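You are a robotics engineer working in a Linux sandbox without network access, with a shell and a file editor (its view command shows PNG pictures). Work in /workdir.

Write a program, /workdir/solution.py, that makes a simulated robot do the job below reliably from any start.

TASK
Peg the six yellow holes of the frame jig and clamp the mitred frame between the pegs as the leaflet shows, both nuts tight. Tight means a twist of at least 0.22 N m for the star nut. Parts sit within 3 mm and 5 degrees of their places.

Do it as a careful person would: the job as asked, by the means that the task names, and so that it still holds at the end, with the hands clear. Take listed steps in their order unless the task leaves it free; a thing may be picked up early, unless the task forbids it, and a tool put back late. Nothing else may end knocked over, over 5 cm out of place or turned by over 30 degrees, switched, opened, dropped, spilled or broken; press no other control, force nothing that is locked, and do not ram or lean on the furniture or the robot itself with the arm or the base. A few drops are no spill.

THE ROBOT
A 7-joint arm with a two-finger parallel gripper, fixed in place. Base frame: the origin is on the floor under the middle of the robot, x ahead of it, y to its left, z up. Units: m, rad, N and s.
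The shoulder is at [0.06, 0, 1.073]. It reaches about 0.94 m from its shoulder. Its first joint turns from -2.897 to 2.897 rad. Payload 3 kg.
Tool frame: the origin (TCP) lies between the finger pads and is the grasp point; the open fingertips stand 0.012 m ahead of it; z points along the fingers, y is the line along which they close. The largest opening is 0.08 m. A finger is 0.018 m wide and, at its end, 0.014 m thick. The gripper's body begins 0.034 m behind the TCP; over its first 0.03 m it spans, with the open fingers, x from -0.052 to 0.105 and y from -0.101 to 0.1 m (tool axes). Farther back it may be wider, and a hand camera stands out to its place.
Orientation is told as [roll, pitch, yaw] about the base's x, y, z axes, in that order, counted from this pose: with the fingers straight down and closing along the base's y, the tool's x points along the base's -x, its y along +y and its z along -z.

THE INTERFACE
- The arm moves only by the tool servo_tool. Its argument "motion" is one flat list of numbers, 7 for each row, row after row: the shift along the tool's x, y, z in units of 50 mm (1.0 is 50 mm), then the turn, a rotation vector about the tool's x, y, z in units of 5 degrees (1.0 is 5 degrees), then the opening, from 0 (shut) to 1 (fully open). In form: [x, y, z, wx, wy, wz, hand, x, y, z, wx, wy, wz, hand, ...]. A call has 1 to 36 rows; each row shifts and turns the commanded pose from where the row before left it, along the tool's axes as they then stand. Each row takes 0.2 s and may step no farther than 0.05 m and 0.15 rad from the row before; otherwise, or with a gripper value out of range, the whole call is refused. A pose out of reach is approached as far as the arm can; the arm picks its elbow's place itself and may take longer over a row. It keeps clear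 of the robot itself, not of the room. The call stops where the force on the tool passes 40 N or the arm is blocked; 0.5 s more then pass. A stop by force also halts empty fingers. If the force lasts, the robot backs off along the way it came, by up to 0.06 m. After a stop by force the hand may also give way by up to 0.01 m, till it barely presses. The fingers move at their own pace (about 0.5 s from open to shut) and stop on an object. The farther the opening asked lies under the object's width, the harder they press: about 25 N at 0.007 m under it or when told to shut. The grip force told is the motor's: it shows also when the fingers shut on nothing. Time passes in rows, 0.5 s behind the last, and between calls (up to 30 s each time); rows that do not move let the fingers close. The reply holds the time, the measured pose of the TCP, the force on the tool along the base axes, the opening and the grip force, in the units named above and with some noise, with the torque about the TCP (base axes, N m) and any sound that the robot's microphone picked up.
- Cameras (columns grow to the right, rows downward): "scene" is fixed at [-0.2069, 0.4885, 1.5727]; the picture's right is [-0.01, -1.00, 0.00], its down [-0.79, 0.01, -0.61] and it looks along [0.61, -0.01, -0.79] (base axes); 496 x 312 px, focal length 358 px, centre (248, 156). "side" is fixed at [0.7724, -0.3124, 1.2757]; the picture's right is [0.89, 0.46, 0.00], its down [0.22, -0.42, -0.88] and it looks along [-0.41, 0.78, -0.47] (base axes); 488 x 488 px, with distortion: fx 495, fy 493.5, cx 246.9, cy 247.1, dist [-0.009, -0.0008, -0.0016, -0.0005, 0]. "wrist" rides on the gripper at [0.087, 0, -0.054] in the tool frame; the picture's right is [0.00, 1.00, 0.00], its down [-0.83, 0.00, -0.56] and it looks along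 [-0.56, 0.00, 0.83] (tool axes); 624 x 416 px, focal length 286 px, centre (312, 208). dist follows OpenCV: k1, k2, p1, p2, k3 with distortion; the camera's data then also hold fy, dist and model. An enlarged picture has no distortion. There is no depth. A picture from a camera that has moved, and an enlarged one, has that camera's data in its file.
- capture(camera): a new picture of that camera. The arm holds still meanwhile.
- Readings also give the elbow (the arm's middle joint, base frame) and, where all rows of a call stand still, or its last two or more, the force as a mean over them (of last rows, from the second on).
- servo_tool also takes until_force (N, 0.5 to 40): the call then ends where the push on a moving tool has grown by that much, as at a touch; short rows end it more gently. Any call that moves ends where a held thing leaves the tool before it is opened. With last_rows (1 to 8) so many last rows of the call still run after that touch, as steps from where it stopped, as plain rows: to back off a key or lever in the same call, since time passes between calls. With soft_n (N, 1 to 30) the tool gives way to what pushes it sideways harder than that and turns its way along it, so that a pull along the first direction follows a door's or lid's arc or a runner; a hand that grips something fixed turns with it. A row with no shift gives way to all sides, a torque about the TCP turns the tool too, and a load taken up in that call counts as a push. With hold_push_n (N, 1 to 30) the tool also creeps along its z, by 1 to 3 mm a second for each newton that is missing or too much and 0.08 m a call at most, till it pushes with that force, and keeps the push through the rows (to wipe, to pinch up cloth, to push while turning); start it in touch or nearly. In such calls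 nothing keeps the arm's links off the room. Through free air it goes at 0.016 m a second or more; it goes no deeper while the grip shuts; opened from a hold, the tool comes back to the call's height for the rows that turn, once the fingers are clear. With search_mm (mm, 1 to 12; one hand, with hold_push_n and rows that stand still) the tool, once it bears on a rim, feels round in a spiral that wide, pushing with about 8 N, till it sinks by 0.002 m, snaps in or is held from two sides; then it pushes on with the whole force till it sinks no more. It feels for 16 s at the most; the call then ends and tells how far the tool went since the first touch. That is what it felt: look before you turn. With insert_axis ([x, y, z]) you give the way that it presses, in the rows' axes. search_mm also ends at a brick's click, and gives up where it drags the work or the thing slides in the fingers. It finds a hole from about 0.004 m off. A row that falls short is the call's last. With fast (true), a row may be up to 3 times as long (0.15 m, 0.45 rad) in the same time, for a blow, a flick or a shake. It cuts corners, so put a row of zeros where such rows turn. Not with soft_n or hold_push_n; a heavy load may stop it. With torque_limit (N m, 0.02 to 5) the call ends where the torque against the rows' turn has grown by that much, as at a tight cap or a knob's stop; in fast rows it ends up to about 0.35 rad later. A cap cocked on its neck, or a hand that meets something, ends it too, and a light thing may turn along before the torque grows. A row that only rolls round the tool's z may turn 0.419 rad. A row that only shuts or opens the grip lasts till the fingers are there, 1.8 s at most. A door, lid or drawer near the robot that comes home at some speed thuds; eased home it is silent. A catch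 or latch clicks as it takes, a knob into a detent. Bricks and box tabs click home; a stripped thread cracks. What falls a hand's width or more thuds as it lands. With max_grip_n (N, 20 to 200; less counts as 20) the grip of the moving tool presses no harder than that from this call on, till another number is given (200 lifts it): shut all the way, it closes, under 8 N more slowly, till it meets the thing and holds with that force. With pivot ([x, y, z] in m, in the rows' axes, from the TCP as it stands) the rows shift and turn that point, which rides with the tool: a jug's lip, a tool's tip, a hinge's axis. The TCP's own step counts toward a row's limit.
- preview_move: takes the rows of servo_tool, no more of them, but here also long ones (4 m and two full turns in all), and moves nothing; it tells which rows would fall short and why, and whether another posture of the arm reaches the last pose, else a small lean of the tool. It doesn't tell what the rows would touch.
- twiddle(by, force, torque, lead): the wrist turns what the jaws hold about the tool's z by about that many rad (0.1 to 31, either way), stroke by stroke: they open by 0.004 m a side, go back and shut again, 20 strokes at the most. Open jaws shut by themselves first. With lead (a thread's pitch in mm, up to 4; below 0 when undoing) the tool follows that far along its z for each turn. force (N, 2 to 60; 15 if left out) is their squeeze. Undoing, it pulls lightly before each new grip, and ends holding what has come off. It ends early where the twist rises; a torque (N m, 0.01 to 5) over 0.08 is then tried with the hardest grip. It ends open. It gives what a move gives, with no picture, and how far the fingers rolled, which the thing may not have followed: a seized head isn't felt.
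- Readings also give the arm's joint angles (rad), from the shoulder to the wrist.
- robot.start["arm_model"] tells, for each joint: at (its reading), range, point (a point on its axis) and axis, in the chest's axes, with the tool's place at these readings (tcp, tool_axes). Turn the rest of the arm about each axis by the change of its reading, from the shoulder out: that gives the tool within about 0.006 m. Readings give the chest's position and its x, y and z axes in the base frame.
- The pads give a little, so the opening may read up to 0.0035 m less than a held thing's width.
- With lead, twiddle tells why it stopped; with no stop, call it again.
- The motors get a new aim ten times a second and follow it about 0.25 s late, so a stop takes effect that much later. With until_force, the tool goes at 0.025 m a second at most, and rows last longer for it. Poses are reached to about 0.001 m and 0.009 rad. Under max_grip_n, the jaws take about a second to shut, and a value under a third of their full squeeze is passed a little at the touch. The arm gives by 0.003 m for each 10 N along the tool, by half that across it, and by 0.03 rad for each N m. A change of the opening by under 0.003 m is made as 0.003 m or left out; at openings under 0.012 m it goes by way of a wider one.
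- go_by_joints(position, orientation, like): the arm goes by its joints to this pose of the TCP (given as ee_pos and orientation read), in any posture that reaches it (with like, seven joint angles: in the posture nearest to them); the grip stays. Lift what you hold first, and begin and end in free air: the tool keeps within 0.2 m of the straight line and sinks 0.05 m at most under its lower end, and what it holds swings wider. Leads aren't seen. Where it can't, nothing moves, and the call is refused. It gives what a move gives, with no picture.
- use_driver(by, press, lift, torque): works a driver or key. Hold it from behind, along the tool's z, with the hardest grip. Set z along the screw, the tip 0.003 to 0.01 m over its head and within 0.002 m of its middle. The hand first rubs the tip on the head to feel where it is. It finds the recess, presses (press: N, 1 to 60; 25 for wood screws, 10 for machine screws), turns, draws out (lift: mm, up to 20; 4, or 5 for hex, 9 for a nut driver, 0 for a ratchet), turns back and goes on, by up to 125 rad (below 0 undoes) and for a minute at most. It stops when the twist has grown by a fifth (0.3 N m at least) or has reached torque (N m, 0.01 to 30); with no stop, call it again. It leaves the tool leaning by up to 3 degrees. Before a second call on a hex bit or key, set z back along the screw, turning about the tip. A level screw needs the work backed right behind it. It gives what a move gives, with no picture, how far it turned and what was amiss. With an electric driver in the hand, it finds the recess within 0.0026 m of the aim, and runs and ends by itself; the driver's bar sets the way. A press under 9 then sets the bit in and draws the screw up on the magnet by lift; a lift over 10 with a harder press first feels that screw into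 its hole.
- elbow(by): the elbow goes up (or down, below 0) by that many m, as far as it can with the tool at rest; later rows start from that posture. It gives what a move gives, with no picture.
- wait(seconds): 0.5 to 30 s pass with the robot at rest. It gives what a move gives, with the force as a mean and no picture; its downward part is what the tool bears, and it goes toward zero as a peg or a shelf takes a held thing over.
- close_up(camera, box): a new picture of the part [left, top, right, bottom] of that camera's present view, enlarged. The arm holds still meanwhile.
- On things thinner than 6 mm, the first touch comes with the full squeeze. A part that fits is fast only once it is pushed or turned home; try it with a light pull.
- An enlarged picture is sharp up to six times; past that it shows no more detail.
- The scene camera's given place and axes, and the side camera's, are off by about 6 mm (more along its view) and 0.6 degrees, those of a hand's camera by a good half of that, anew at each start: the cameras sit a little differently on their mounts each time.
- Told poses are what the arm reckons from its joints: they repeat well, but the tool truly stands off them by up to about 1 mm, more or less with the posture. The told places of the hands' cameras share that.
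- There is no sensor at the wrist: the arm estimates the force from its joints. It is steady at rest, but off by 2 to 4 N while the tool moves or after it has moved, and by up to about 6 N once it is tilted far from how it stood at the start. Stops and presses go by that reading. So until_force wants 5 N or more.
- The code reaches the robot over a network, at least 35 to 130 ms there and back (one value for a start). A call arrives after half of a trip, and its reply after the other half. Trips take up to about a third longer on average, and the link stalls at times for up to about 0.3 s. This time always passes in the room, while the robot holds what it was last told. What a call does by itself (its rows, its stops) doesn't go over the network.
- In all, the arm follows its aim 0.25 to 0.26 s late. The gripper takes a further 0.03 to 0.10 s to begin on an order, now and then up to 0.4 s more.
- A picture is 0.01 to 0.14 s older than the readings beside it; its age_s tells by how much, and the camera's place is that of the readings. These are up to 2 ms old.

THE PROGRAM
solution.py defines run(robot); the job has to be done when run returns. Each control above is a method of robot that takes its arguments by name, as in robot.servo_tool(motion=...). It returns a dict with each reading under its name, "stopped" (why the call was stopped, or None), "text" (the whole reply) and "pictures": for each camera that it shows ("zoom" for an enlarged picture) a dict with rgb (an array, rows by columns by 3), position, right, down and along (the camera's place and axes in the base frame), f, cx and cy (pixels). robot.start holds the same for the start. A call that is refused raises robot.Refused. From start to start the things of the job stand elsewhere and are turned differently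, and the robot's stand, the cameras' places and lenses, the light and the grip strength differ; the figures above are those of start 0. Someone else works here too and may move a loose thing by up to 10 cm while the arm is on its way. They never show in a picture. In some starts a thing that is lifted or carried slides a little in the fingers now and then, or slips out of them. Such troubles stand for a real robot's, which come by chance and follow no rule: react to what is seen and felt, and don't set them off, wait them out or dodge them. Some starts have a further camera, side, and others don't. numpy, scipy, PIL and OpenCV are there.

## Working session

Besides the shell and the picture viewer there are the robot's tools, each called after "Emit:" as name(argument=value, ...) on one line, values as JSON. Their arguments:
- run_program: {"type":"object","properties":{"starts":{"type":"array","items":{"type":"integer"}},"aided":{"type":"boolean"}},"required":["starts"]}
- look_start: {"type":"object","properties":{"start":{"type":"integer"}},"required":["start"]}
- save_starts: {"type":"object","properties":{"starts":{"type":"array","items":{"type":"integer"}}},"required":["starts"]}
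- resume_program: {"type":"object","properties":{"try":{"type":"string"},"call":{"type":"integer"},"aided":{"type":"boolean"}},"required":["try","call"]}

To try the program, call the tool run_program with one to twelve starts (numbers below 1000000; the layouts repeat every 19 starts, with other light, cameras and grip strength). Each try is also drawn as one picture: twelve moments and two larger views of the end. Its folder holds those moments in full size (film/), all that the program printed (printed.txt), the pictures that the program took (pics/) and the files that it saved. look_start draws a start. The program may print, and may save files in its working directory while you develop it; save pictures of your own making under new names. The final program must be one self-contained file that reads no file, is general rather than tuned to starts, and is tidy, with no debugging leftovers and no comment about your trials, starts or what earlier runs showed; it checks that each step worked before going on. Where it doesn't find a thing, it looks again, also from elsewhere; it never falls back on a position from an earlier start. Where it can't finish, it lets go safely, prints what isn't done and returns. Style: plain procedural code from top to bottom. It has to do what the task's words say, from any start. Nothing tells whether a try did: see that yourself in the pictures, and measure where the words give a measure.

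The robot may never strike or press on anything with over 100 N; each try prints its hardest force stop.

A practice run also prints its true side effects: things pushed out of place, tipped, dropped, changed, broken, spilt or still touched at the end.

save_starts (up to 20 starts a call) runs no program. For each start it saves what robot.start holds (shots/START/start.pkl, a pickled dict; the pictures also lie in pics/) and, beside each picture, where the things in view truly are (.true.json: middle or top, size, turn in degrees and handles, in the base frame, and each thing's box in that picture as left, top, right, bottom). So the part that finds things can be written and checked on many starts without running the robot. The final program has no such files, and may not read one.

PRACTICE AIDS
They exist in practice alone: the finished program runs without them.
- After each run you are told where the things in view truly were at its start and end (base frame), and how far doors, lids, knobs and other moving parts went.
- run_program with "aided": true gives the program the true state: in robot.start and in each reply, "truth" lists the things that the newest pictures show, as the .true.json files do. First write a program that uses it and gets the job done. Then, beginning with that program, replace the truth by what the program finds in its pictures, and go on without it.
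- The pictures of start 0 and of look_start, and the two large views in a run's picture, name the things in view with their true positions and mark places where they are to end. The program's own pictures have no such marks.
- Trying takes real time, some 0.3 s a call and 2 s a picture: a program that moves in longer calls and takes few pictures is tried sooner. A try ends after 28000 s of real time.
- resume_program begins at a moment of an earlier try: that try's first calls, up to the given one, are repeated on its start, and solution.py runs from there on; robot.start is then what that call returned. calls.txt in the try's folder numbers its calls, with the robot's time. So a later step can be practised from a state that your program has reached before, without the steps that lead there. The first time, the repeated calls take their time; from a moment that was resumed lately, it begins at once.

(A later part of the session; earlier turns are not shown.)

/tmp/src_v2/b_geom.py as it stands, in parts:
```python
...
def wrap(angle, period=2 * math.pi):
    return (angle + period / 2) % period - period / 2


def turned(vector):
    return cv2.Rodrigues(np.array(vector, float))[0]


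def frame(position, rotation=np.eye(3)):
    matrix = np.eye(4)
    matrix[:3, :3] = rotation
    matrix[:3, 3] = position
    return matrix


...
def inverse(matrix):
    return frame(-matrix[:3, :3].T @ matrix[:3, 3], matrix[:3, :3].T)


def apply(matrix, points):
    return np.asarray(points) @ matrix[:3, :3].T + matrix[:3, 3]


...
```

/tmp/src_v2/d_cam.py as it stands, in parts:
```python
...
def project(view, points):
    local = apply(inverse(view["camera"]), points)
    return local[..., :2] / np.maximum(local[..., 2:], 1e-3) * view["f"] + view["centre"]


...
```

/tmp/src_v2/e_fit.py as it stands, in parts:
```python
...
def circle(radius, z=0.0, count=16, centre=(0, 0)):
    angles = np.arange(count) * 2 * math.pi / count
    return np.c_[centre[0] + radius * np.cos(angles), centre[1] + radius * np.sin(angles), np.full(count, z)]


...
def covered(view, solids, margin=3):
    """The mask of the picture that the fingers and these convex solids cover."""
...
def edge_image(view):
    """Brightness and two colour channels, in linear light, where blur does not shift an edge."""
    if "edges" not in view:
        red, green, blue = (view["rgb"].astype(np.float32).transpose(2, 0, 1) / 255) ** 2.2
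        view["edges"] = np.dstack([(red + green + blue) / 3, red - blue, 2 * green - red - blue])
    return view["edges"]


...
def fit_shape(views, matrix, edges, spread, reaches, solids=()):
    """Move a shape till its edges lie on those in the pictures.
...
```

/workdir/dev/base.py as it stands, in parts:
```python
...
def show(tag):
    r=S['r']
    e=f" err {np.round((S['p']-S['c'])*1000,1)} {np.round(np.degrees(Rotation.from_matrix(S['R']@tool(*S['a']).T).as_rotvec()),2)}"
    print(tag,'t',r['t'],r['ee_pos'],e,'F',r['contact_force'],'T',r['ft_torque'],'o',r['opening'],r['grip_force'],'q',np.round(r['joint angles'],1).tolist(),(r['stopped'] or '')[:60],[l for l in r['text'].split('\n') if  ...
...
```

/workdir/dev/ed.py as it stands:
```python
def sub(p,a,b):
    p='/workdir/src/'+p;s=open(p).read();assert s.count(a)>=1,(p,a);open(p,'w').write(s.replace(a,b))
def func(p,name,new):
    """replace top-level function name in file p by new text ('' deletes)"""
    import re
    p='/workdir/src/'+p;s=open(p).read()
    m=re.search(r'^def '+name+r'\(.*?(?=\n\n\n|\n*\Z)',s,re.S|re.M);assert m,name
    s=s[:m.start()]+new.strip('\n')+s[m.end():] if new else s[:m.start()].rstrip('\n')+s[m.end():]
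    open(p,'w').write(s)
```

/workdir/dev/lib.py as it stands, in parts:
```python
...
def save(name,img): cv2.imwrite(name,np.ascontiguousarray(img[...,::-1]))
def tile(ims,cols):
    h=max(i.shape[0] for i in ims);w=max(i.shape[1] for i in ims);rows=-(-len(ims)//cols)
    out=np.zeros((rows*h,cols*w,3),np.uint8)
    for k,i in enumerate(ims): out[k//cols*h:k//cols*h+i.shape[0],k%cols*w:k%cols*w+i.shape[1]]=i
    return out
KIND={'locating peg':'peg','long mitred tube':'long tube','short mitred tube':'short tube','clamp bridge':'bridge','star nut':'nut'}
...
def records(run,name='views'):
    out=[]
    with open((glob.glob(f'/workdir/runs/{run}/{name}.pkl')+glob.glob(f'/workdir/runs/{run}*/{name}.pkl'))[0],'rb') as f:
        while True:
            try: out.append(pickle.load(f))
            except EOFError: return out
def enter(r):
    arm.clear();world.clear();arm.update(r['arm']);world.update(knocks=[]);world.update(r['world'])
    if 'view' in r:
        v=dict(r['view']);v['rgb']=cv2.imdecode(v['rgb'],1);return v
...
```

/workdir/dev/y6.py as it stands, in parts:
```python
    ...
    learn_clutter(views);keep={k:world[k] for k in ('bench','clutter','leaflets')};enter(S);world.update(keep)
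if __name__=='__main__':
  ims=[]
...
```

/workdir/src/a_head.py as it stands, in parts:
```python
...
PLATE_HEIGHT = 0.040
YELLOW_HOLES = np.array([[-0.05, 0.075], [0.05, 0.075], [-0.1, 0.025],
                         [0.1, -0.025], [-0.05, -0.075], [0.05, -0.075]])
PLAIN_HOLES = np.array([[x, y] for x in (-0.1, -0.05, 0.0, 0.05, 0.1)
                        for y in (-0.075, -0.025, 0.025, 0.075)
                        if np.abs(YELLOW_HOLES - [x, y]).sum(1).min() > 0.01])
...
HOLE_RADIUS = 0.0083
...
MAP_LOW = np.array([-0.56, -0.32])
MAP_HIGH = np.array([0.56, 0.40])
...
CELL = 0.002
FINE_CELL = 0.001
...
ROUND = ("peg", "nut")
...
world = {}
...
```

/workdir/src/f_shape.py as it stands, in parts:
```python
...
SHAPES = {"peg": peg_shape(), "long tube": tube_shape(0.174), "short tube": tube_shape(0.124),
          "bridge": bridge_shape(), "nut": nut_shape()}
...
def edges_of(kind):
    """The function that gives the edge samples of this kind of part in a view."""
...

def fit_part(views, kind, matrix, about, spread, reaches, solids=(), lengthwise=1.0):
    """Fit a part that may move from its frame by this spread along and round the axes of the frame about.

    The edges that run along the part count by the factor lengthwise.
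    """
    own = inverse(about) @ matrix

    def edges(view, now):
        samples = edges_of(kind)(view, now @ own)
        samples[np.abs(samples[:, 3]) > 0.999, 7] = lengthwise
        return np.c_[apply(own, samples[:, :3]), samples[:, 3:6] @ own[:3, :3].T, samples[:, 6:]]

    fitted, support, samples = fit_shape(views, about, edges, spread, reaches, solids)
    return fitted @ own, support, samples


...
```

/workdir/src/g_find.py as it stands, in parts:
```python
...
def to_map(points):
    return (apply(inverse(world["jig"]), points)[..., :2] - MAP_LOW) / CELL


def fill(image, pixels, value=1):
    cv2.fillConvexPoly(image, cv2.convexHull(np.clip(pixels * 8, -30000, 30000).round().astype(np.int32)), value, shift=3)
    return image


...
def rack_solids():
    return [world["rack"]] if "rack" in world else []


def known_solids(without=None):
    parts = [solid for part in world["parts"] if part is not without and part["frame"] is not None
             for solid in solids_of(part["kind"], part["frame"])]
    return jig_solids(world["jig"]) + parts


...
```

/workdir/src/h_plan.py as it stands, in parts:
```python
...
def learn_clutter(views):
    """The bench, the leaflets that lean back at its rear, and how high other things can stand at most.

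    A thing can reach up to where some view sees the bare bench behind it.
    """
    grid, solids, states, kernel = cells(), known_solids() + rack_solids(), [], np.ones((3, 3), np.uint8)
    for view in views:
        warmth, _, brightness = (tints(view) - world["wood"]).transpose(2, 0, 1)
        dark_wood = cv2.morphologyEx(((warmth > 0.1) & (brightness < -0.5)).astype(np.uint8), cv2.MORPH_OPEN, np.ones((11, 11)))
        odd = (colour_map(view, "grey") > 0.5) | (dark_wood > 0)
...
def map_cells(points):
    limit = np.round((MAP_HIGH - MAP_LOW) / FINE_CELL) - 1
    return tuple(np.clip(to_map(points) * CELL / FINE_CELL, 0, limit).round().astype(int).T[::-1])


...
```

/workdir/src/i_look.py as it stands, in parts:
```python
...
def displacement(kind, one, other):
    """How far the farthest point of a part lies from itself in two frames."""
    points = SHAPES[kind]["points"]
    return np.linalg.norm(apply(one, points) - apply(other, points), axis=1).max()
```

View /tmp/a.png

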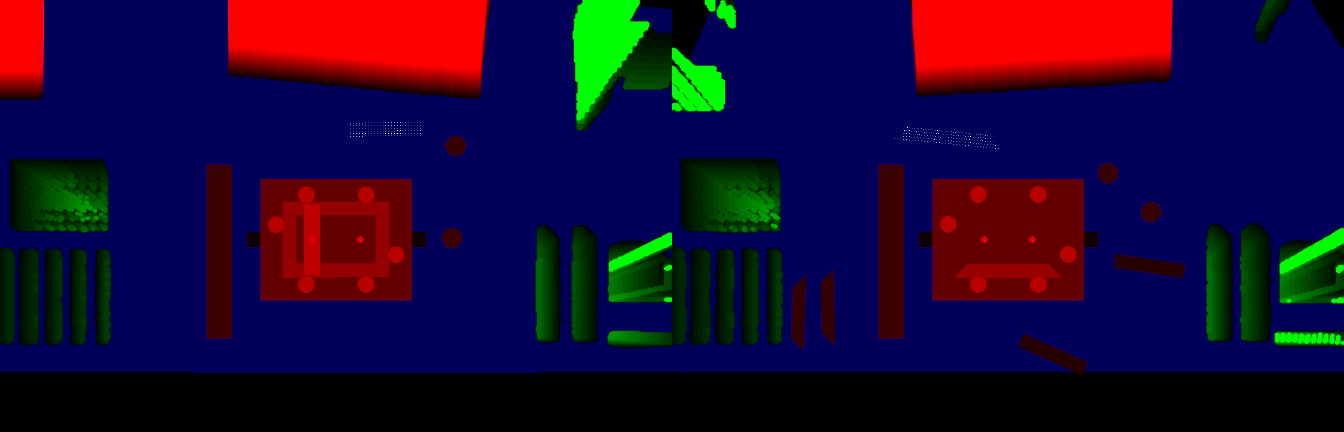

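```bash
cd /workdir && cat > dev/drops.py <<'E'
from lib import *
import os
def load_drops(prefix='025'):
    out=[]
    for d in sorted(glob.glob(f'/workdir/runs/{prefix}*')):
        run=os.path.basename(d);RR=records(run);S0=records(run,'states')[0];groups={};earlier=[]
        for r in RR:
            if 'dropped' in r['world']: groups.setdefault(r['world']['dropped'][2],[]).append(r)
        for n,g in groups.items():
            k,point,_=g[0]['world']['dropped'];ts={}
            for r in g:
                for t in r['truth']:
                    if KIND.get(t['name'])==k: ts[tuple(np.round(t['centre'],2))]=t
            known=[p['frame'][:3,3] for p in g[0]['world']['parts'] if p['kind']==k]+[t['centre'] for t in earlier]
            ts=[t for t in ts.values() if all(np.linalg.norm(np.array(t['centre'])-c)>0.008 for c in known)]
            t=min(ts,key=lambda t:np.linalg.norm(t['centre']-point)) if ts else None
            out.append(dict(run=run,n=n,kind=k,point=point,recs=g,true=t,S0=S0,earlier=list(earlier)))
            if t: earlier.append(t)
    return out
def enter_drop(D):
    views=[enter(r) for r in D['recs']];world['parts']=list(world['parts'])
    world.update({k:D['S0']['world'][k] for k in ('bench','clutter','leaflets')});return views
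if __name__=='__main__':
    DD=load_drops();pickle.dump(DD,open('/tmp/drops.pkl','wb'));ims=[]
    for i,D in enumerate(DD):
        views=enter_drop(D);t=D['true']
        print(i,D['run'][4:],D['kind'],len(views),t and ((apply(inverse(world['jig']),t['centre'])*1000).round().tolist(),t['tilt'],'d',round(np.linalg.norm((t['centre']-D['point'])[:2])*1000)))
        if t and t['centre'][2]>0.7525:
            v=views[len(views)//2];u=project(v,np.array(t['centre']));x,y=int(np.clip(u[0],100,524)),int(np.clip(u[1],90,326))
            im=(255*(v['rgb']/255)**0.7).astype(np.uint8)[y-90:y+90,x-100:x+100].copy();cv2.putText(im,f"{i} {D['kind']}",(2,12),0,.45,(0,255,0));ims.append(im)
    save('/tmp/a.png',tile(ims,7))
E
cd dev; python drops.py | paste - - | cut -c1-170
```

```text
0 start0 peg 5 ([-83.0, -25.0, 13.0], 90, 'd', 53)	1 start0 peg 5 ([-161.0, -52.0, -14.0], 0, 'd', 19)
2 start0 bridge 5 ([83.0, -69.0, 8.0], 0, 'd', 9)	3 start0 long tube 5 ([-154.0, 58.0, -30.0], 90, 'd', 67)
4 start0 peg 5 ([-54.0, -361.0, -767.0], 90, 'd', 258)	5 start1 short tube 5 ([-191.0, -84.0, -6.0], 0, 'd', 23)
6 start1 short tube 5 ([-42.0, -54.0, 30.0], 0, 'd', 26)	7 start1 nut 5 ([-19.0, 3.0, 17.0], 90, 'd', 28)
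8 start10 long tube 5 ([-297.0, 141.0, -17.0], 169, 'd', 228)	9 start10 bridge 5 ([175.0, -44.0, -33.0], 0, 'd', 28)
10 start10 short tube 5 ([-78.0, -41.0, 9.0], 180, 'd', 22)	11 start11 bridge 5 ([107.0, 42.0, 7.0], 0, 'd', 28)
12 start11 nut 5 ([1.0, 4.0, 10.0], 0, 'd', 28)	13 start11 nut 5 ([17.0, 238.0, -24.0], 90, 'd', 159)
14 start13 bridge 5 ([165.0, 69.0, -32.0], 0, 'd', 132)	15 start13 bridge 5 ([133.0, -169.0, -32.0], 180, 'd', 173)
16 start13 nut 5 ([177.0, -22.0, -26.0], 45, 'd', 83)	17 start2 long tube 5 ([-47.0, -31.0, 11.0], 0, 'd', 44)
18 start2 long tube 5 ([-202.0, 0.0, -5.0], 90, 'd', 82)	19 start2 nut 5 ([98.0, -16.0, 46.0], 0, 'd', 27)
20 start2 short tube 5 ([-16.0, -53.0, 25.0], 163, 'd', 64)	21 start2 short tube 5 ([65.0, -27.0, 11.0], 0, 'd', 55)
22 start4 peg 5 ([-33.0, 30.0, 25.0], 0, 'd', 31)	23 start4 peg 5 ([-45.0, -36.0, 25.0], 0, 'd', 30)
24 start4 short tube 5 ([1.0, -26.0, 9.0], 0, 'd', 33)	25 start6 long tube 5 ([-87.0, 61.0, 10.0], 0, 'd', 28)
26 start6 nut 5 ([-0.0, -76.0, 11.0], 23, 'd', 85)	27 start6 short tube 5 ([-138.0, -75.0, 6.0], 92, 'd', 49)
28 start8 peg 5 ([-109.0, -24.0, 26.0], 0, 'd', 29)	29 start8 peg 5 ([18.0, 9.0, 26.0], 0, 'd', 25)
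30 start8 nut 5 ([67.0, 19.0, 11.0], 0, 'd', 23)	31 start8 peg 5 ([-93.0, -93.0, 26.0], 0, 'd', 21)
32 start8 long tube 5 ([-156.0, 57.0, -30.0], 0, 'd', 38)	33 start9 long tube 5 ([-56.0, 20.0, 11.0], 90, 'd', 33)
34 start9 long tube 5 ([-166.0, 62.0, -29.0], 0, 'd', 41)	35 start9 bridge 5 ([193.0, -41.0, -31.0], 0, 'd', 28)
36 start9 short tube 5 ([-155.0, -52.0, -16.0], 78, 'd', 47)	37 start9 nut 5 ([120.0, 39.0, 12.0], 0, 'd', 27)
```

View /tmp/a.png

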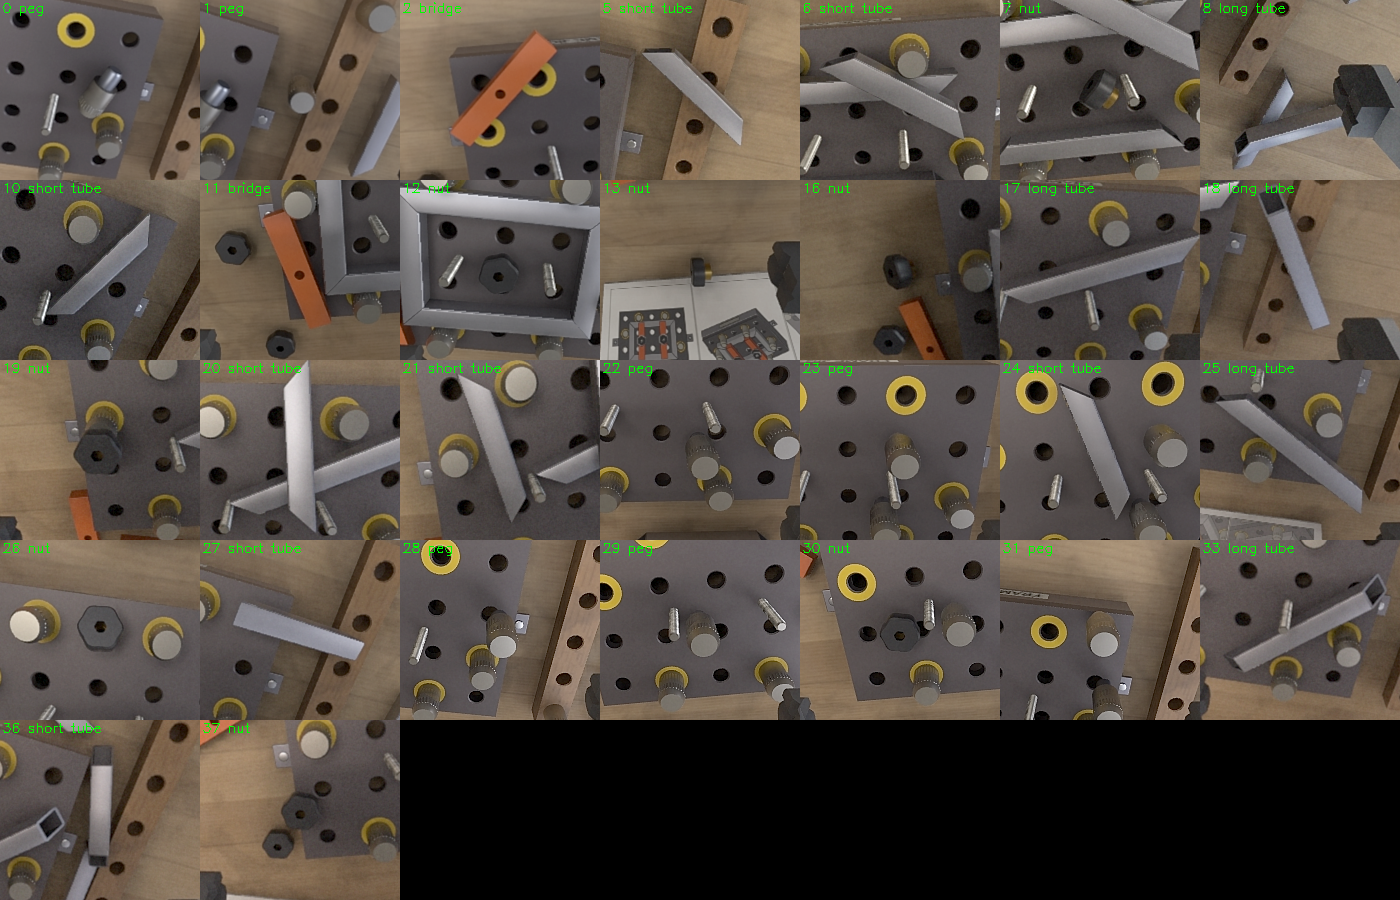

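```bash
cd /workdir && cat > src/h_stray.py <<'E'


# ---------------------------------------------------------------- finding a part that has fallen on other things

def edge_nearness(view):
    """For each of twelve directions, how near each pixel is to an edge that runs that way."""
    if "nearness" not in view:
        image = cv2.GaussianBlur(edge_image(view), (0, 0), 0.9)
        light = image[..., :1] + 0.02
        across, down = [np.int16(cv2.Sobel(image, -1, *order) / light * 500) for order in ((1, 0), (0, 1))]
        edges = cv2.Canny(across, down, 160, 320, L2gradient=True) > 0
        angle = np.angle(((down - 1j * across) ** 2).sum(2)) / 2
        hidden, maps = covered(view, []) > 0, []
        for direction in np.arange(12) * math.pi / 12:
            distance = cv2.distanceTransform(np.uint8(~edges | (np.abs(wrap(angle - direction, math.pi)) > 0.3)), cv2.DIST_L2, 3)
            maps.append(np.where(hidden, 0.4, np.exp(-(distance / 3) ** 2)))
        view["nearness"] = np.array(maps, np.float32)
    return view["nearness"]


def edge_match(view, kind, rotation, places):
    """How well the edges of a part so turned would lie on those in the view, at each of these places."""
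    matrix = frame(places.mean(0), rotation)
    edges = edges_of(kind)(view, matrix)
    edges = edges[np.linspace(0, len(edges) - 1, 30).astype(int)]
    ways = project(view, apply(matrix, edges[:, :3] + 1e-4 * edges[:, 3:6])) - project(view, apply(matrix, edges[:, :3]))
    directions = np.round(np.angle(ways @ [1, 1j]) * 12 / math.pi).astype(int) % 12
    local = np.float32(apply(inverse(view["camera"]), places))[:, None] + np.float32(edges[:, :3] @ rotation.T @ view["camera"][:3, :3])
    nearness = edge_nearness(view)
    columns, rows = [np.clip(local[..., k] / local[..., 2] * view["f"] + view["centre"][k] + 0.5, 0, size - 1).astype(int)
                     for k, size in enumerate(nearness.shape[:0:-1])]
    return nearness[directions, rows, columns].mean(1)


def ground_map(without=None):
    """The heights of the known things on which a part can come to rest, with the plate's holes."""
    heights = np.full(np.round((MAP_HIGH - MAP_LOW) / FINE_CELL).astype(int)[::-1], -PLATE_HEIGHT, np.float32)
    solids = [*known_solids(without), *rack_solids()]
    holes = [apply(world["jig"], circle(HOLE_RADIUS, -0.02, 16, hole)) for hole in np.r_[PLAIN_HOLES, YELLOW_HOLES]]
    for solid in [solids[0], *holes, *sorted(solids[1:], key=lambda solid: solid[:, 2].max())]:
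        fill(heights, to_map(solid) * CELL / FINE_CELL, solid[:, 2].max() - world["jig"][2, 3])
    return cv2.erode(heights, cv2.getStructuringElement(cv2.MORPH_ELLIPSE, (5, 5)))


def fallen_poses(kind, point):
    """The ways in which a part can rest round a point: rotations, each with the places where it can be turned so."""
    steps = np.arange(-120, 121, 3)
    row, column = [int(index[0]) + 220 for index in map_cells(point[None])]
    ground = np.pad(ground_map(), 220, "edge")
    level = np.dstack(np.meshgrid(column + steps - 220, row + steps - 220)) * FINE_CELL + MAP_LOW
    points = SHAPES[kind]["points"]
    points = points[np.unique(np.round(points / [0.007 if kind in ROUND else 0.01, 0.008, 0.008]), axis=0, return_index=True)[1]]

    def resting(rotation):
        return np.max([ground[row + round(y / FINE_CELL) - 120:, column + round(x / FINE_CELL) - 120:][:241:3, :241:3] - z
                       for x, y, z in points @ rotation.T], 0)

    def places(heights, where):
        return apply(world["jig"], np.dstack([level, heights])[where])

    if kind in ROUND:
        for tilt in np.radians(np.arange(0, 181, 15)):
            for yaw in np.linspace(0, 2 * math.pi, max(1, round(20 * math.sin(tilt))), endpoint=False):
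                rotation = turned([0, 0, yaw]) @ turned([0, tilt, 0])
                heights = resting(rotation)
                yield world["jig"][:3, :3] @ rotation, places(heights, heights < 0.07)
        return
    for yaw in np.radians(np.arange(0, 180, 4)):
        rotations = [turned([0, 0, yaw]) @ turned([0, tilt, 0]) for tilt in np.radians(np.arange(-55, 56, 5))]
        heights = np.array([resting(rotation) for rotation in rotations])
        for rotation, height, lowest in zip(rotations, heights, heights < heights.min(0) + 0.001):
            for quarters in range(2 if kind == "bridge" else 4) if lowest.any() else ():
                yield world["jig"][:3, :3] @ rotation @ turned([quarters * math.pi / 2, 0, 0]), places(height, lowest)


def judge_fallen(views, kind, guess, ground, reaches=(6, 3, 2)):
    """Fit a part that may lie any way. Gives how well the views bear it out, from 0 to 1, and its frame."""
    def in_sight(view, points):
        way = view["camera"][:3, 3] - points
        steps = (points + way / way[:, 2:] * np.arange(0.004, 0.09, 0.004)[:, None, None]).reshape(-1, 3)
        return (steps[:, 2] - world["jig"][2, 3] > ground[map_cells(steps)]).reshape(-1, len(points)).all(0)

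    spin = 1e-6 if kind == "peg" else 0.2
    matrix, support, samples = fit_part(views, kind, guess, guess, [0.005] * 3 + [0.2, 0.2, spin], reaches, in_sight=in_sight)
    if kind not in ROUND:
        support = (2 * support + fit_part(views, kind, matrix, matrix, [1e-6] * 6, (2,), lengthwise=0, in_sight=in_sight)[1]) / 3
    return support * min(1, samples / 50), matrix


def fallen_sightings(views, kind, point):
    """Frames at which a part seems to rest near a point, each with its merit, the best first."""
    guesses, ground, found = [], ground_map(), []
    for rotation, places in fallen_poses(kind, point):
        scores = np.zeros(len(places))
        for view, keep in zip(views, (1500, 300, 60, 20, 8)):
            scores = scores + edge_match(view, kind, rotation, places)
            best = np.argsort(-scores)[:keep]
            scores, places = scores[best], places[best]
        guesses += [(score, frame(place, rotation)) for score, place in zip(scores[:8], places)]
    tried = []
    for score, guess in sorted(guesses, key=lambda entry: -entry[0]):
        if len(tried) < 25 and all(displacement(kind, guess, other) > 0.008 for other in tried):
            tried.append(guess)
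            found.append((*judge_fallen(views, kind, guess, ground), score / len(views), len(tried)))
    return sorted(found, key=lambda entry: -entry[0])
E
python - <<'E'
exec(open('/workdir/dev/ed.py').read())
func('f_shape.py','fit_part','''
def fit_part(views, kind, matrix, about, spread, reaches, solids=(), lengthwise=1.0, in_sight=None):
    """Fit a part that may move from its frame by this spread along and round the axes of the frame about.

    The edges that run along the part count by the factor lengthwise; in_sight tells which points a view can show.
    """
    own = inverse(about) @ matrix

    def edges(view, now):
        samples = edges_of(kind)(view, now @ own)
        samples[np.abs(samples[:, 3]) > 0.999, 7] = lengthwise
        if in_sight:
            samples[:, 7] *= in_sight(view, apply(now @ own, samples[:, :3]))
        return np.c_[apply(own, samples[:, :3]), samples[:, 3:6] @ own[:3, :3].T, samples[:, 6:]]

    fitted, support, samples = fit_shape(views, about, edges, spread, reaches, solids)
    return fitted @ own, support, samples
''')
E
nproc; cat > dev/z1.py <<'E'
import os;os.environ['OMP_NUM_THREADS']=os.environ['OPENBLAS_NUM_THREADS']='1'
from drops import *
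from multiprocessing import Pool
cv2.setNumThreads(1)
DD=pickle.load(open('/tmp/drops.pkl','rb'))
def one(run):
    out=[];found=[]
    for i,D in enumerate(DD):
        if D['run']!=run or D['true'] is None or D['true']['centre'][2]<0.7: continue
        views=enter_drop(D);world['parts']+=found;t=time.time();c=np.array(D['true']['centre'])
        far=np.linalg.norm((c-D['point'])[:2])>0.11
        F=fallen_sightings([views[k] for k in (2,0,4,1,3)],D['kind'],np.r_[c[:2]+[0.03,0.02],0.77] if far else D['point'])
        d=[np.linalg.norm(f[1][:3,3]-c) for f in F];good=[f for f,x in zip(F,d) if x<0.0045];bad=[f for f,x in zip(F,d) if x>0.012]
        s=f"{i:2} {D['kind']:10} {'OK ' if d[0]<0.0045 else 'BAD'} d{d[0]*1000:.1f} tilt {np.degrees(np.arccos(F[0][1][2,2])):.0f}/{D['true']['tilt']}"
        s+=(f" good {good[0][0]:.2f} c{max(g[2] for g in good):.2f} #{min(g[3] for g in good)}" if good else ' none')+(f" bad {bad[0][0]:.2f} c{max(g[2] for g in bad):.2f}" if bad else '')+f" {time.time()-t:.0f}s"
        out.append((i,s,F[0][1],good[0][1] if good else None))
        if good: found.append(dict(kind=D['kind'],frame=good[0][1],seat=None))
    return out
if __name__=='__main__':
    R=sorted(sum(Pool(os.cpu_count()).map(one,sorted({D['run'] for D in DD if len(sys.argv)<2 or D['run'][9:] in sys.argv[1:]}),1),[]),key=lambda e:e[0])
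    for r in R: print(r[1])
    pickle.dump(R,open('/tmp/z1.pkl','wb'))
E
cd dev; time python z1.py
```

```text
2
 0 peg        OK  d1.3 tilt 94/90 good 0.52 c0.64 #1 bad 0.51 c0.46 6s
 1 peg        OK  d0.1 tilt 1/0 good 0.87 c0.71 #1 bad 0.44 c0.46 6s
 2 bridge     OK  d0.1 tilt 1/0 good 0.90 c0.83 #1 bad 0.47 c0.44 10s
 3 long tube  OK  d1.1 tilt 94/90 good 0.82 c0.82 #1 bad 0.57 c0.76 15s
 5 short tube OK  d1.0 tilt 1/0 good 0.93 c0.92 #1 bad 0.54 c0.65 14s
 6 short tube OK  d0.5 tilt 1/0 good 0.84 c0.87 #1 bad 0.50 c0.65 13s
 7 nut        OK  d1.1 tilt 90/90 good 0.63 c0.54 #2 bad 0.49 c0.48 5s
 8 long tube  OK  d1.5 tilt 169/169 good 0.74 c0.71 #1 bad 0.64 c0.66 10s
 9 bridge     OK  d0.6 tilt 1/0 good 0.89 c0.87 #1 bad 0.51 c0.52 11s
10 short tube OK  d0.7 tilt 3/180 good 0.90 c0.76 #1 bad 0.57 c0.63 13s
11 bridge     OK  d0.7 tilt 1/0 good 0.91 c0.81 #1 bad 0.49 c0.57 11s
12 nut        OK  d2.3 tilt 1/0 good 0.84 c0.62 #8 5s
13 nut        OK  d1.4 tilt 90/90 good 0.90 c0.73 #1 bad 0.61 c0.56 4s
14 bridge     OK  d0.6 tilt 3/0 good 0.94 c0.75 #1 bad 0.48 c0.39 9s
15 bridge     OK  d0.8 tilt 2/180 good 0.89 c0.71 #1 bad 0.57 c0.42 10s
16 nut        BAD d81.0 tilt 169/45 good 0.52 c0.63 #24 bad 0.85 c0.77 4s
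17 long tube  OK  d3.5 tilt 5/0 good 0.83 c0.81 #1 bad 0.58 c0.69 14s
18 long tube  OK  d2.5 tilt 90/90 good 0.88 c0.84 #1 bad 0.70 c0.71 12s
19 nut        BAD d6.6 tilt 178/0 good 0.85 c0.73 #1 4s
20 short tube OK  d1.7 tilt 163/163 good 0.79 c0.75 #1 bad 0.46 c0.58 12s
21 short tube OK  d2.9 tilt 0/0 good 0.81 c0.83 #1 bad 0.48 c0.62 12s
22 peg        OK  d1.8 tilt 0/0 good 0.88 c0.77 #1 bad 0.47 c0.43 5s
23 peg        OK  d1.7 tilt 0/0 good 0.92 c0.71 #1 bad 0.48 c0.42 4s
24 short tube OK  d1.0 tilt 1/0 good 0.87 c0.83 #1 bad 0.51 c0.69 10s
25 long tube  OK  d0.8 tilt 1/0 good 0.91 c0.87 #1 bad 0.57 c0.77 10s
26 nut        OK  d0.5 tilt 22/23 good 0.95 c0.83 #1 4s
27 short tube OK  d1.9 tilt 100/92 good 0.81 c0.75 #1 bad 0.53 c0.61 10s
28 peg        OK  d0.8 tilt 0/0 good 0.90 c0.78 #1 bad 0.48 c0.46 5s
29 peg        OK  d0.8 tilt 0/0 good 0.91 c0.83 #1 bad 0.51 c0.46 5s
30 nut        BAD d7.0 tilt 177/0 good 0.92 c0.79 #2 5s
31 peg        OK  d0.9 tilt 0/0 good 0.89 c0.66 #1 bad 0.46 c0.46 6s
32 long tube  OK  d1.2 tilt 178/0 good 0.90 c0.82 #1 bad 0.56 c0.63 16s
33 long tube  OK  d1.7 tilt 89/90 good 0.83 c0.74 #1 bad 0.60 c0.65 13s
34 long tube  OK  d1.7 tilt 173/0 good 0.79 c0.53 #9 bad 0.63 c0.64 16s
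35 bridge     OK  d1.7 tilt 1/0 good 0.81 c0.82 #1 bad 0.49 c0.42 11s
36 short tube OK  d1.0 tilt 101/78 good 0.70 c0.68 #1 bad 0.54 c0.64 13s
37 nut        BAD d7.5 tilt 175/0 good 0.79 c0.75 #2 5s
real	3m1.681s
user	5m35.418s
sys	0m0.814s
```

```bash
cd /workdir && ls && wc -l src/*.py && cat build.sh && cat src/a_head.py src/b_geom.py src/c_move.py
```

```text
all_scene.png
all_wrist.png
build.sh
cal0.npy
dev
lg.sh
pics
runs
shots
sm.sh
solution.py
src
start0
tr.py
v.png
v2.png
   83 src/a_head.py
   67 src/b_geom.py
   92 src/c_move.py
  104 src/d_cam.py
  161 src/e_fit.py
  105 src/f_shape.py
  212 src/g_find.py
  315 src/h_plan.py
  105 src/h_stray.py
  186 src/i_look.py
  329 src/j_act.py
 1759 total
#!/bin/bash
# build.sh [options-dict]  -> solution.py with the dev hook; build.sh final -> without
cd /workdir
cat src/[a-y]_*.py > solution.py
if [ "$1" != final ]; then python - "${1:-dict()}" >> solution.py <<'P'
import sys;print(open('dev/hook.py').read().replace('%OPTIONS%',sys.argv[1]))
P
fi
python -m pyflakes solution.py 2>/dev/null | grep -v "imported but unused" | head; python -c "import ast;ast.parse(open('solution.py').read())"; wc -l solution.py
"""Peg the frame jig, lay the mitred frame between the pegs and clamp it with two bridges.

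Lengths are in metres. A pose is [x, y, z, roll, pitch, yaw] of the TCP in the base frame.
"""
import heapq
import itertools
import math

import cv2
import numpy as np
from scipy import ndimage
from scipy.spatial.transform import Rotation

# The jig, in its own frame: origin in the middle of the plate's top, x along its long side.
PLATE_HALF = np.array([0.125, 0.100])
PLATE_HEIGHT = 0.040
YELLOW_HOLES = np.array([[-0.05, 0.075], [0.05, 0.075], [-0.1, 0.025],
                         [0.1, -0.025], [-0.05, -0.075], [0.05, -0.075]])
PLAIN_HOLES = np.array([[x, y] for x in (-0.1, -0.05, 0.0, 0.05, 0.1)
                        for y in (-0.075, -0.025, 0.025, 0.075)
                        if np.abs(YELLOW_HOLES - [x, y]).sum(1).min() > 0.01])
RING_RADIUS = 0.0165
HOLE_RADIUS = 0.0083
STUDS = np.array([[-0.04, 0.0], [0.04, 0.0]])
STUD_HEIGHT = 0.0496
RACK_FLOOR = 0.006
RACK_HEIGHT = 0.024
LEAFLET_SLOPE = 2.0
LOW_THINGS = 0.028

# The map of the bench, in the jig's frame.
MAP_LOW = np.array([-0.56, -0.32])
MAP_HIGH = np.array([0.56, 0.40])
PART_RANGE = 0.5
CELL = 0.002
FINE_CELL = 0.001

# The hand.
FINGERS_DOWN = np.diag([-1.0, 1.0, -1.0])
CAMERA_PLACE = np.array([0.0867, 0.0, -0.0531])
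CAMERA_ALONG = np.array([-0.5623, 0.0, 0.8269])
FULL_OPENING = 0.08
REACH_MARGIN = 0.011
TURN_MARGIN = 0.2
HOVER = 0.05
RELEASE_PLAY = 0.006
DRAG_OPENING = 0.03

# How each kind of part is held: the TCP's depth under its top, and how far off its middle and how
# slanted a grip may be when the part goes to its seat.
GRIP_DEPTH = {"peg": 0.013, "long tube": 0.003, "short tube": 0.001, "bridge": 0.001, "nut": 0.006}
SEATING_SHIFT = {"peg": 0, "long tube": 0.021, "short tube": 0.025, "bridge": 0.021, "nut": 0}
SEATING_PITCH = {"peg": 0.4, "long tube": 0.4, "short tube": 0.25, "bridge": 0.55, "nut": 0}

ROUND = ("peg", "nut")
PITCHES = (0, -0.12, 0.12, -0.25, 0.25, -0.4, 0.4, 0.55, 0.7, 0.8, 0.9)
LOWEST_PITCH = -0.42
ROLLS = np.linspace(0, 1.25, 6)
STAND_RADIUS = 0.31

# Forces, and the nuts' thread.
TOUCH = 8
PRESS = 9
SETTLE = 13
NUT_TWIST = 0.4
THREAD_PITCH_MM = 1.25
THREAD_RUN = 0.0076

# The survey: places in the jig's frame, with the camera's distance, its turn and its greatest pitch.
SURVEY = [(0, 0, 0.30, 0, 0.35), (0.22, -0.06, 0.36, 0, 0.35), (0.36, 0, 0.38, 0, 0.35), (0.25, 0.15, 0.34, 0, 0.05),
          (0, 0.15, 0.34, 0, 0.05), (-0.28, 0.15, 0.34, 0, 0.05), (-0.39, 0, 0.38, 0, 0.35),
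          (-0.25, -0.06, 0.36, 0, 0.35), (-0.05, 0, 0.30, -1.3, 0.15), (0.05, 0, 0.30, 1.5, 0.15)]
SURE = 0.85
LIKELY = 0.69
PATIENCE = 14

arm = {}
world = {}


class Trouble(Exception):
    """A step that did not work."""


# ---------------------------------------------------------------- geometry

def wrap(angle, period=2 * math.pi):
    return (angle + period / 2) % period - period / 2


def turned(vector):
    return cv2.Rodrigues(np.array(vector, float))[0]


def frame(position, rotation=np.eye(3)):
    matrix = np.eye(4)
    matrix[:3, :3] = rotation
    matrix[:3, 3] = position
    return matrix


def level_frame(x, y, z, yaw):
    return frame([x, y, z], turned([0, 0, yaw]))


def nudge(step):
    return frame(step[:3], turned(step[3:]))


def inverse(matrix):
    return frame(-matrix[:3, :3].T @ matrix[:3, 3], matrix[:3, :3].T)


def apply(matrix, points):
    return np.asarray(points) @ matrix[:3, :3].T + matrix[:3, 3]


def heading(matrix):
    return math.atan2(matrix[1, 0], matrix[0, 0])


def tool_frame(pose):
    return frame(pose[:3], turned([0, 0, pose[5]]) @ turned([0, pose[4], 0]) @ turned([pose[3], 0, 0]) @ FINGERS_DOWN)


def tool_pose(matrix, near_yaw=None):
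    """The pose of a tool frame, its yaw unwrapped to the middle of the wrist's range or to near_yaw."""
    axes = matrix[:3, :3] @ FINGERS_DOWN
    pose = np.array([*matrix[:3, 3], math.atan2(axes[2, 1], axes[2, 2]), -math.asin(np.clip(axes[2, 0], -1, 1)), heading(axes)])
    if near_yaw is None:
        near_yaw = azimuth(pose) - np.mean(arm["roll_range"])
    pose[5] = near_yaw + wrap(pose[5] - near_yaw)
    return pose


def at_height(pose, z):
    return np.array([pose[0], pose[1], z, *pose[3:]])


def raised(pose, by):
    return at_height(pose, pose[2] + by)


def azimuth(point):
    return math.atan2(point[1] - arm["shoulder"][1], point[0] - arm["shoulder"][0])


def unit(vectors):
    return vectors / np.maximum(np.linalg.norm(vectors, axis=-1, keepdims=True), 1e-12)


# ---------------------------------------------------------------- moving the arm

def meet_robot(robot):
    start = robot.start
    model = start["arm_model"]
    points = np.array(model["point"])
    tcp, tool_z = np.array(model["tcp"]), np.array(model["tool_axes"])[2]
    wrist_to_tcp = tcp - points[5]
    arm.clear()
    world.clear()
    world["knocks"] = []
    arm.update(
        robot=robot, hand=start["opening"], held=None, mount=np.eye(4), roll_range=model["range"][6],
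        shoulder=np.array(start["chest position"]) + points[0] @ np.array(start["chest axes"]),
        stretch=np.linalg.norm(points[3] - points[1]) + np.linalg.norm(points[5] - points[3]),
        hand_length=wrist_to_tcp @ tool_z, wrist_offset=np.linalg.norm(np.cross(wrist_to_tcp, tool_z)))
    note(start)
    arm["aim"] = arm["pose"].copy()


def note(reply):
    pose = np.r_[reply["ee_pos"], reply["orientation"]]
    about = azimuth(pose) - reply["joint angles"][6]
    pose[5] = about + wrap(pose[5] - about)
    arm.update(reply=reply, pose=pose, opening=reply["opening"])
    return reply


def spare_reach(pose):
    """How much farther the arm could stretch at this pose."""
    tool_z = tool_frame(pose)[:3, 2]
    wrist = pose[:3] - arm["hand_length"] * tool_z - arm["shoulder"]
    along = wrist @ tool_z
    return arm["stretch"] - math.hypot(along, math.sqrt(wrist @ wrist - along ** 2) - arm["wrist_offset"])


def spare_roll(pose):
    """How far the last joint would stand from its nearer limit at this pose."""
    joint = azimuth(pose) - pose[5]
    return min(joint - arm["roll_range"][0], arm["roll_range"][1] - joint)


def reachable(pose):
    return spare_reach(pose) > REACH_MARGIN and spare_roll(pose) > TURN_MARGIN


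def rows_between(start, goal, step):
    count = max(1, math.ceil(max(np.linalg.norm(goal[:3] - start[:3]) / step,
                                 np.linalg.norm(goal[3:] - start[3:]) / 0.13)))
    frames = [tool_frame(start + (goal - start) * k / count) for k in range(count + 1)]
    rows = []
    for before, after in zip(frames, frames[1:]):
        change = inverse(before) @ after
        turn = np.degrees(Rotation.from_matrix(change[:3, :3]).as_rotvec())
        rows.append([*(change[:3, 3] / 0.05), *(turn / 5), arm["hand"] / FULL_OPENING])
    return rows


def move(*goals, hand=None, step=0.045, rest=0, pressing=False, **options):
    """Go through the poses in straight lines. Tells whether the last one was reached."""
    if hand is not None:
        arm["hand"] = float(np.clip(hand, 0, FULL_OPENING))
    path = [arm["aim"], *[np.array(goal, float) for goal in goals]]
    rows = [row for a, b in zip(path, path[1:]) for row in rows_between(a, b, step)]
    rows += [[0] * 6 + [arm["hand"] / FULL_OPENING]] * rest
    for first in range(0, len(rows), 36):
        motion = [float(value) for row in rows[first:first + 36] for value in row]
        reply = note(arm["robot"].servo_tool(motion=motion, **options))
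        if reply["stopped"] or "out of reach" in reply["text"]:
            arm["aim"] = aim_after_stop(path)
            return False
    error = arm["pose"] - path[-1]
    astray = np.linalg.norm(error[:3]) > 0.004 or np.linalg.norm(error[3:]) > 0.03
    arm["aim"] = path[-1] + (0 if pressing else 1 if astray else 0.25) * error
    return pressing or not astray


def aim_after_stop(path):
    """After a stop the commanded pose lies on the way, beside the tool."""
    for start, goal in zip(path, path[1:]):
        way = goal - start
        share = (arm["pose"] - start)[:3] @ way[:3] / (way[:3] @ way[:3] + 1e-12)
        error = arm["pose"] - start - share * way
        if -0.1 < share < 1.1 and np.linalg.norm(error[:3]) < 0.003 and np.linalg.norm(error[3:]) < 0.02:
            return start + share * way
    return arm["pose"].copy()


def set_fingers(opening):
    move(hand=opening, rest=1, pressing=True)
```

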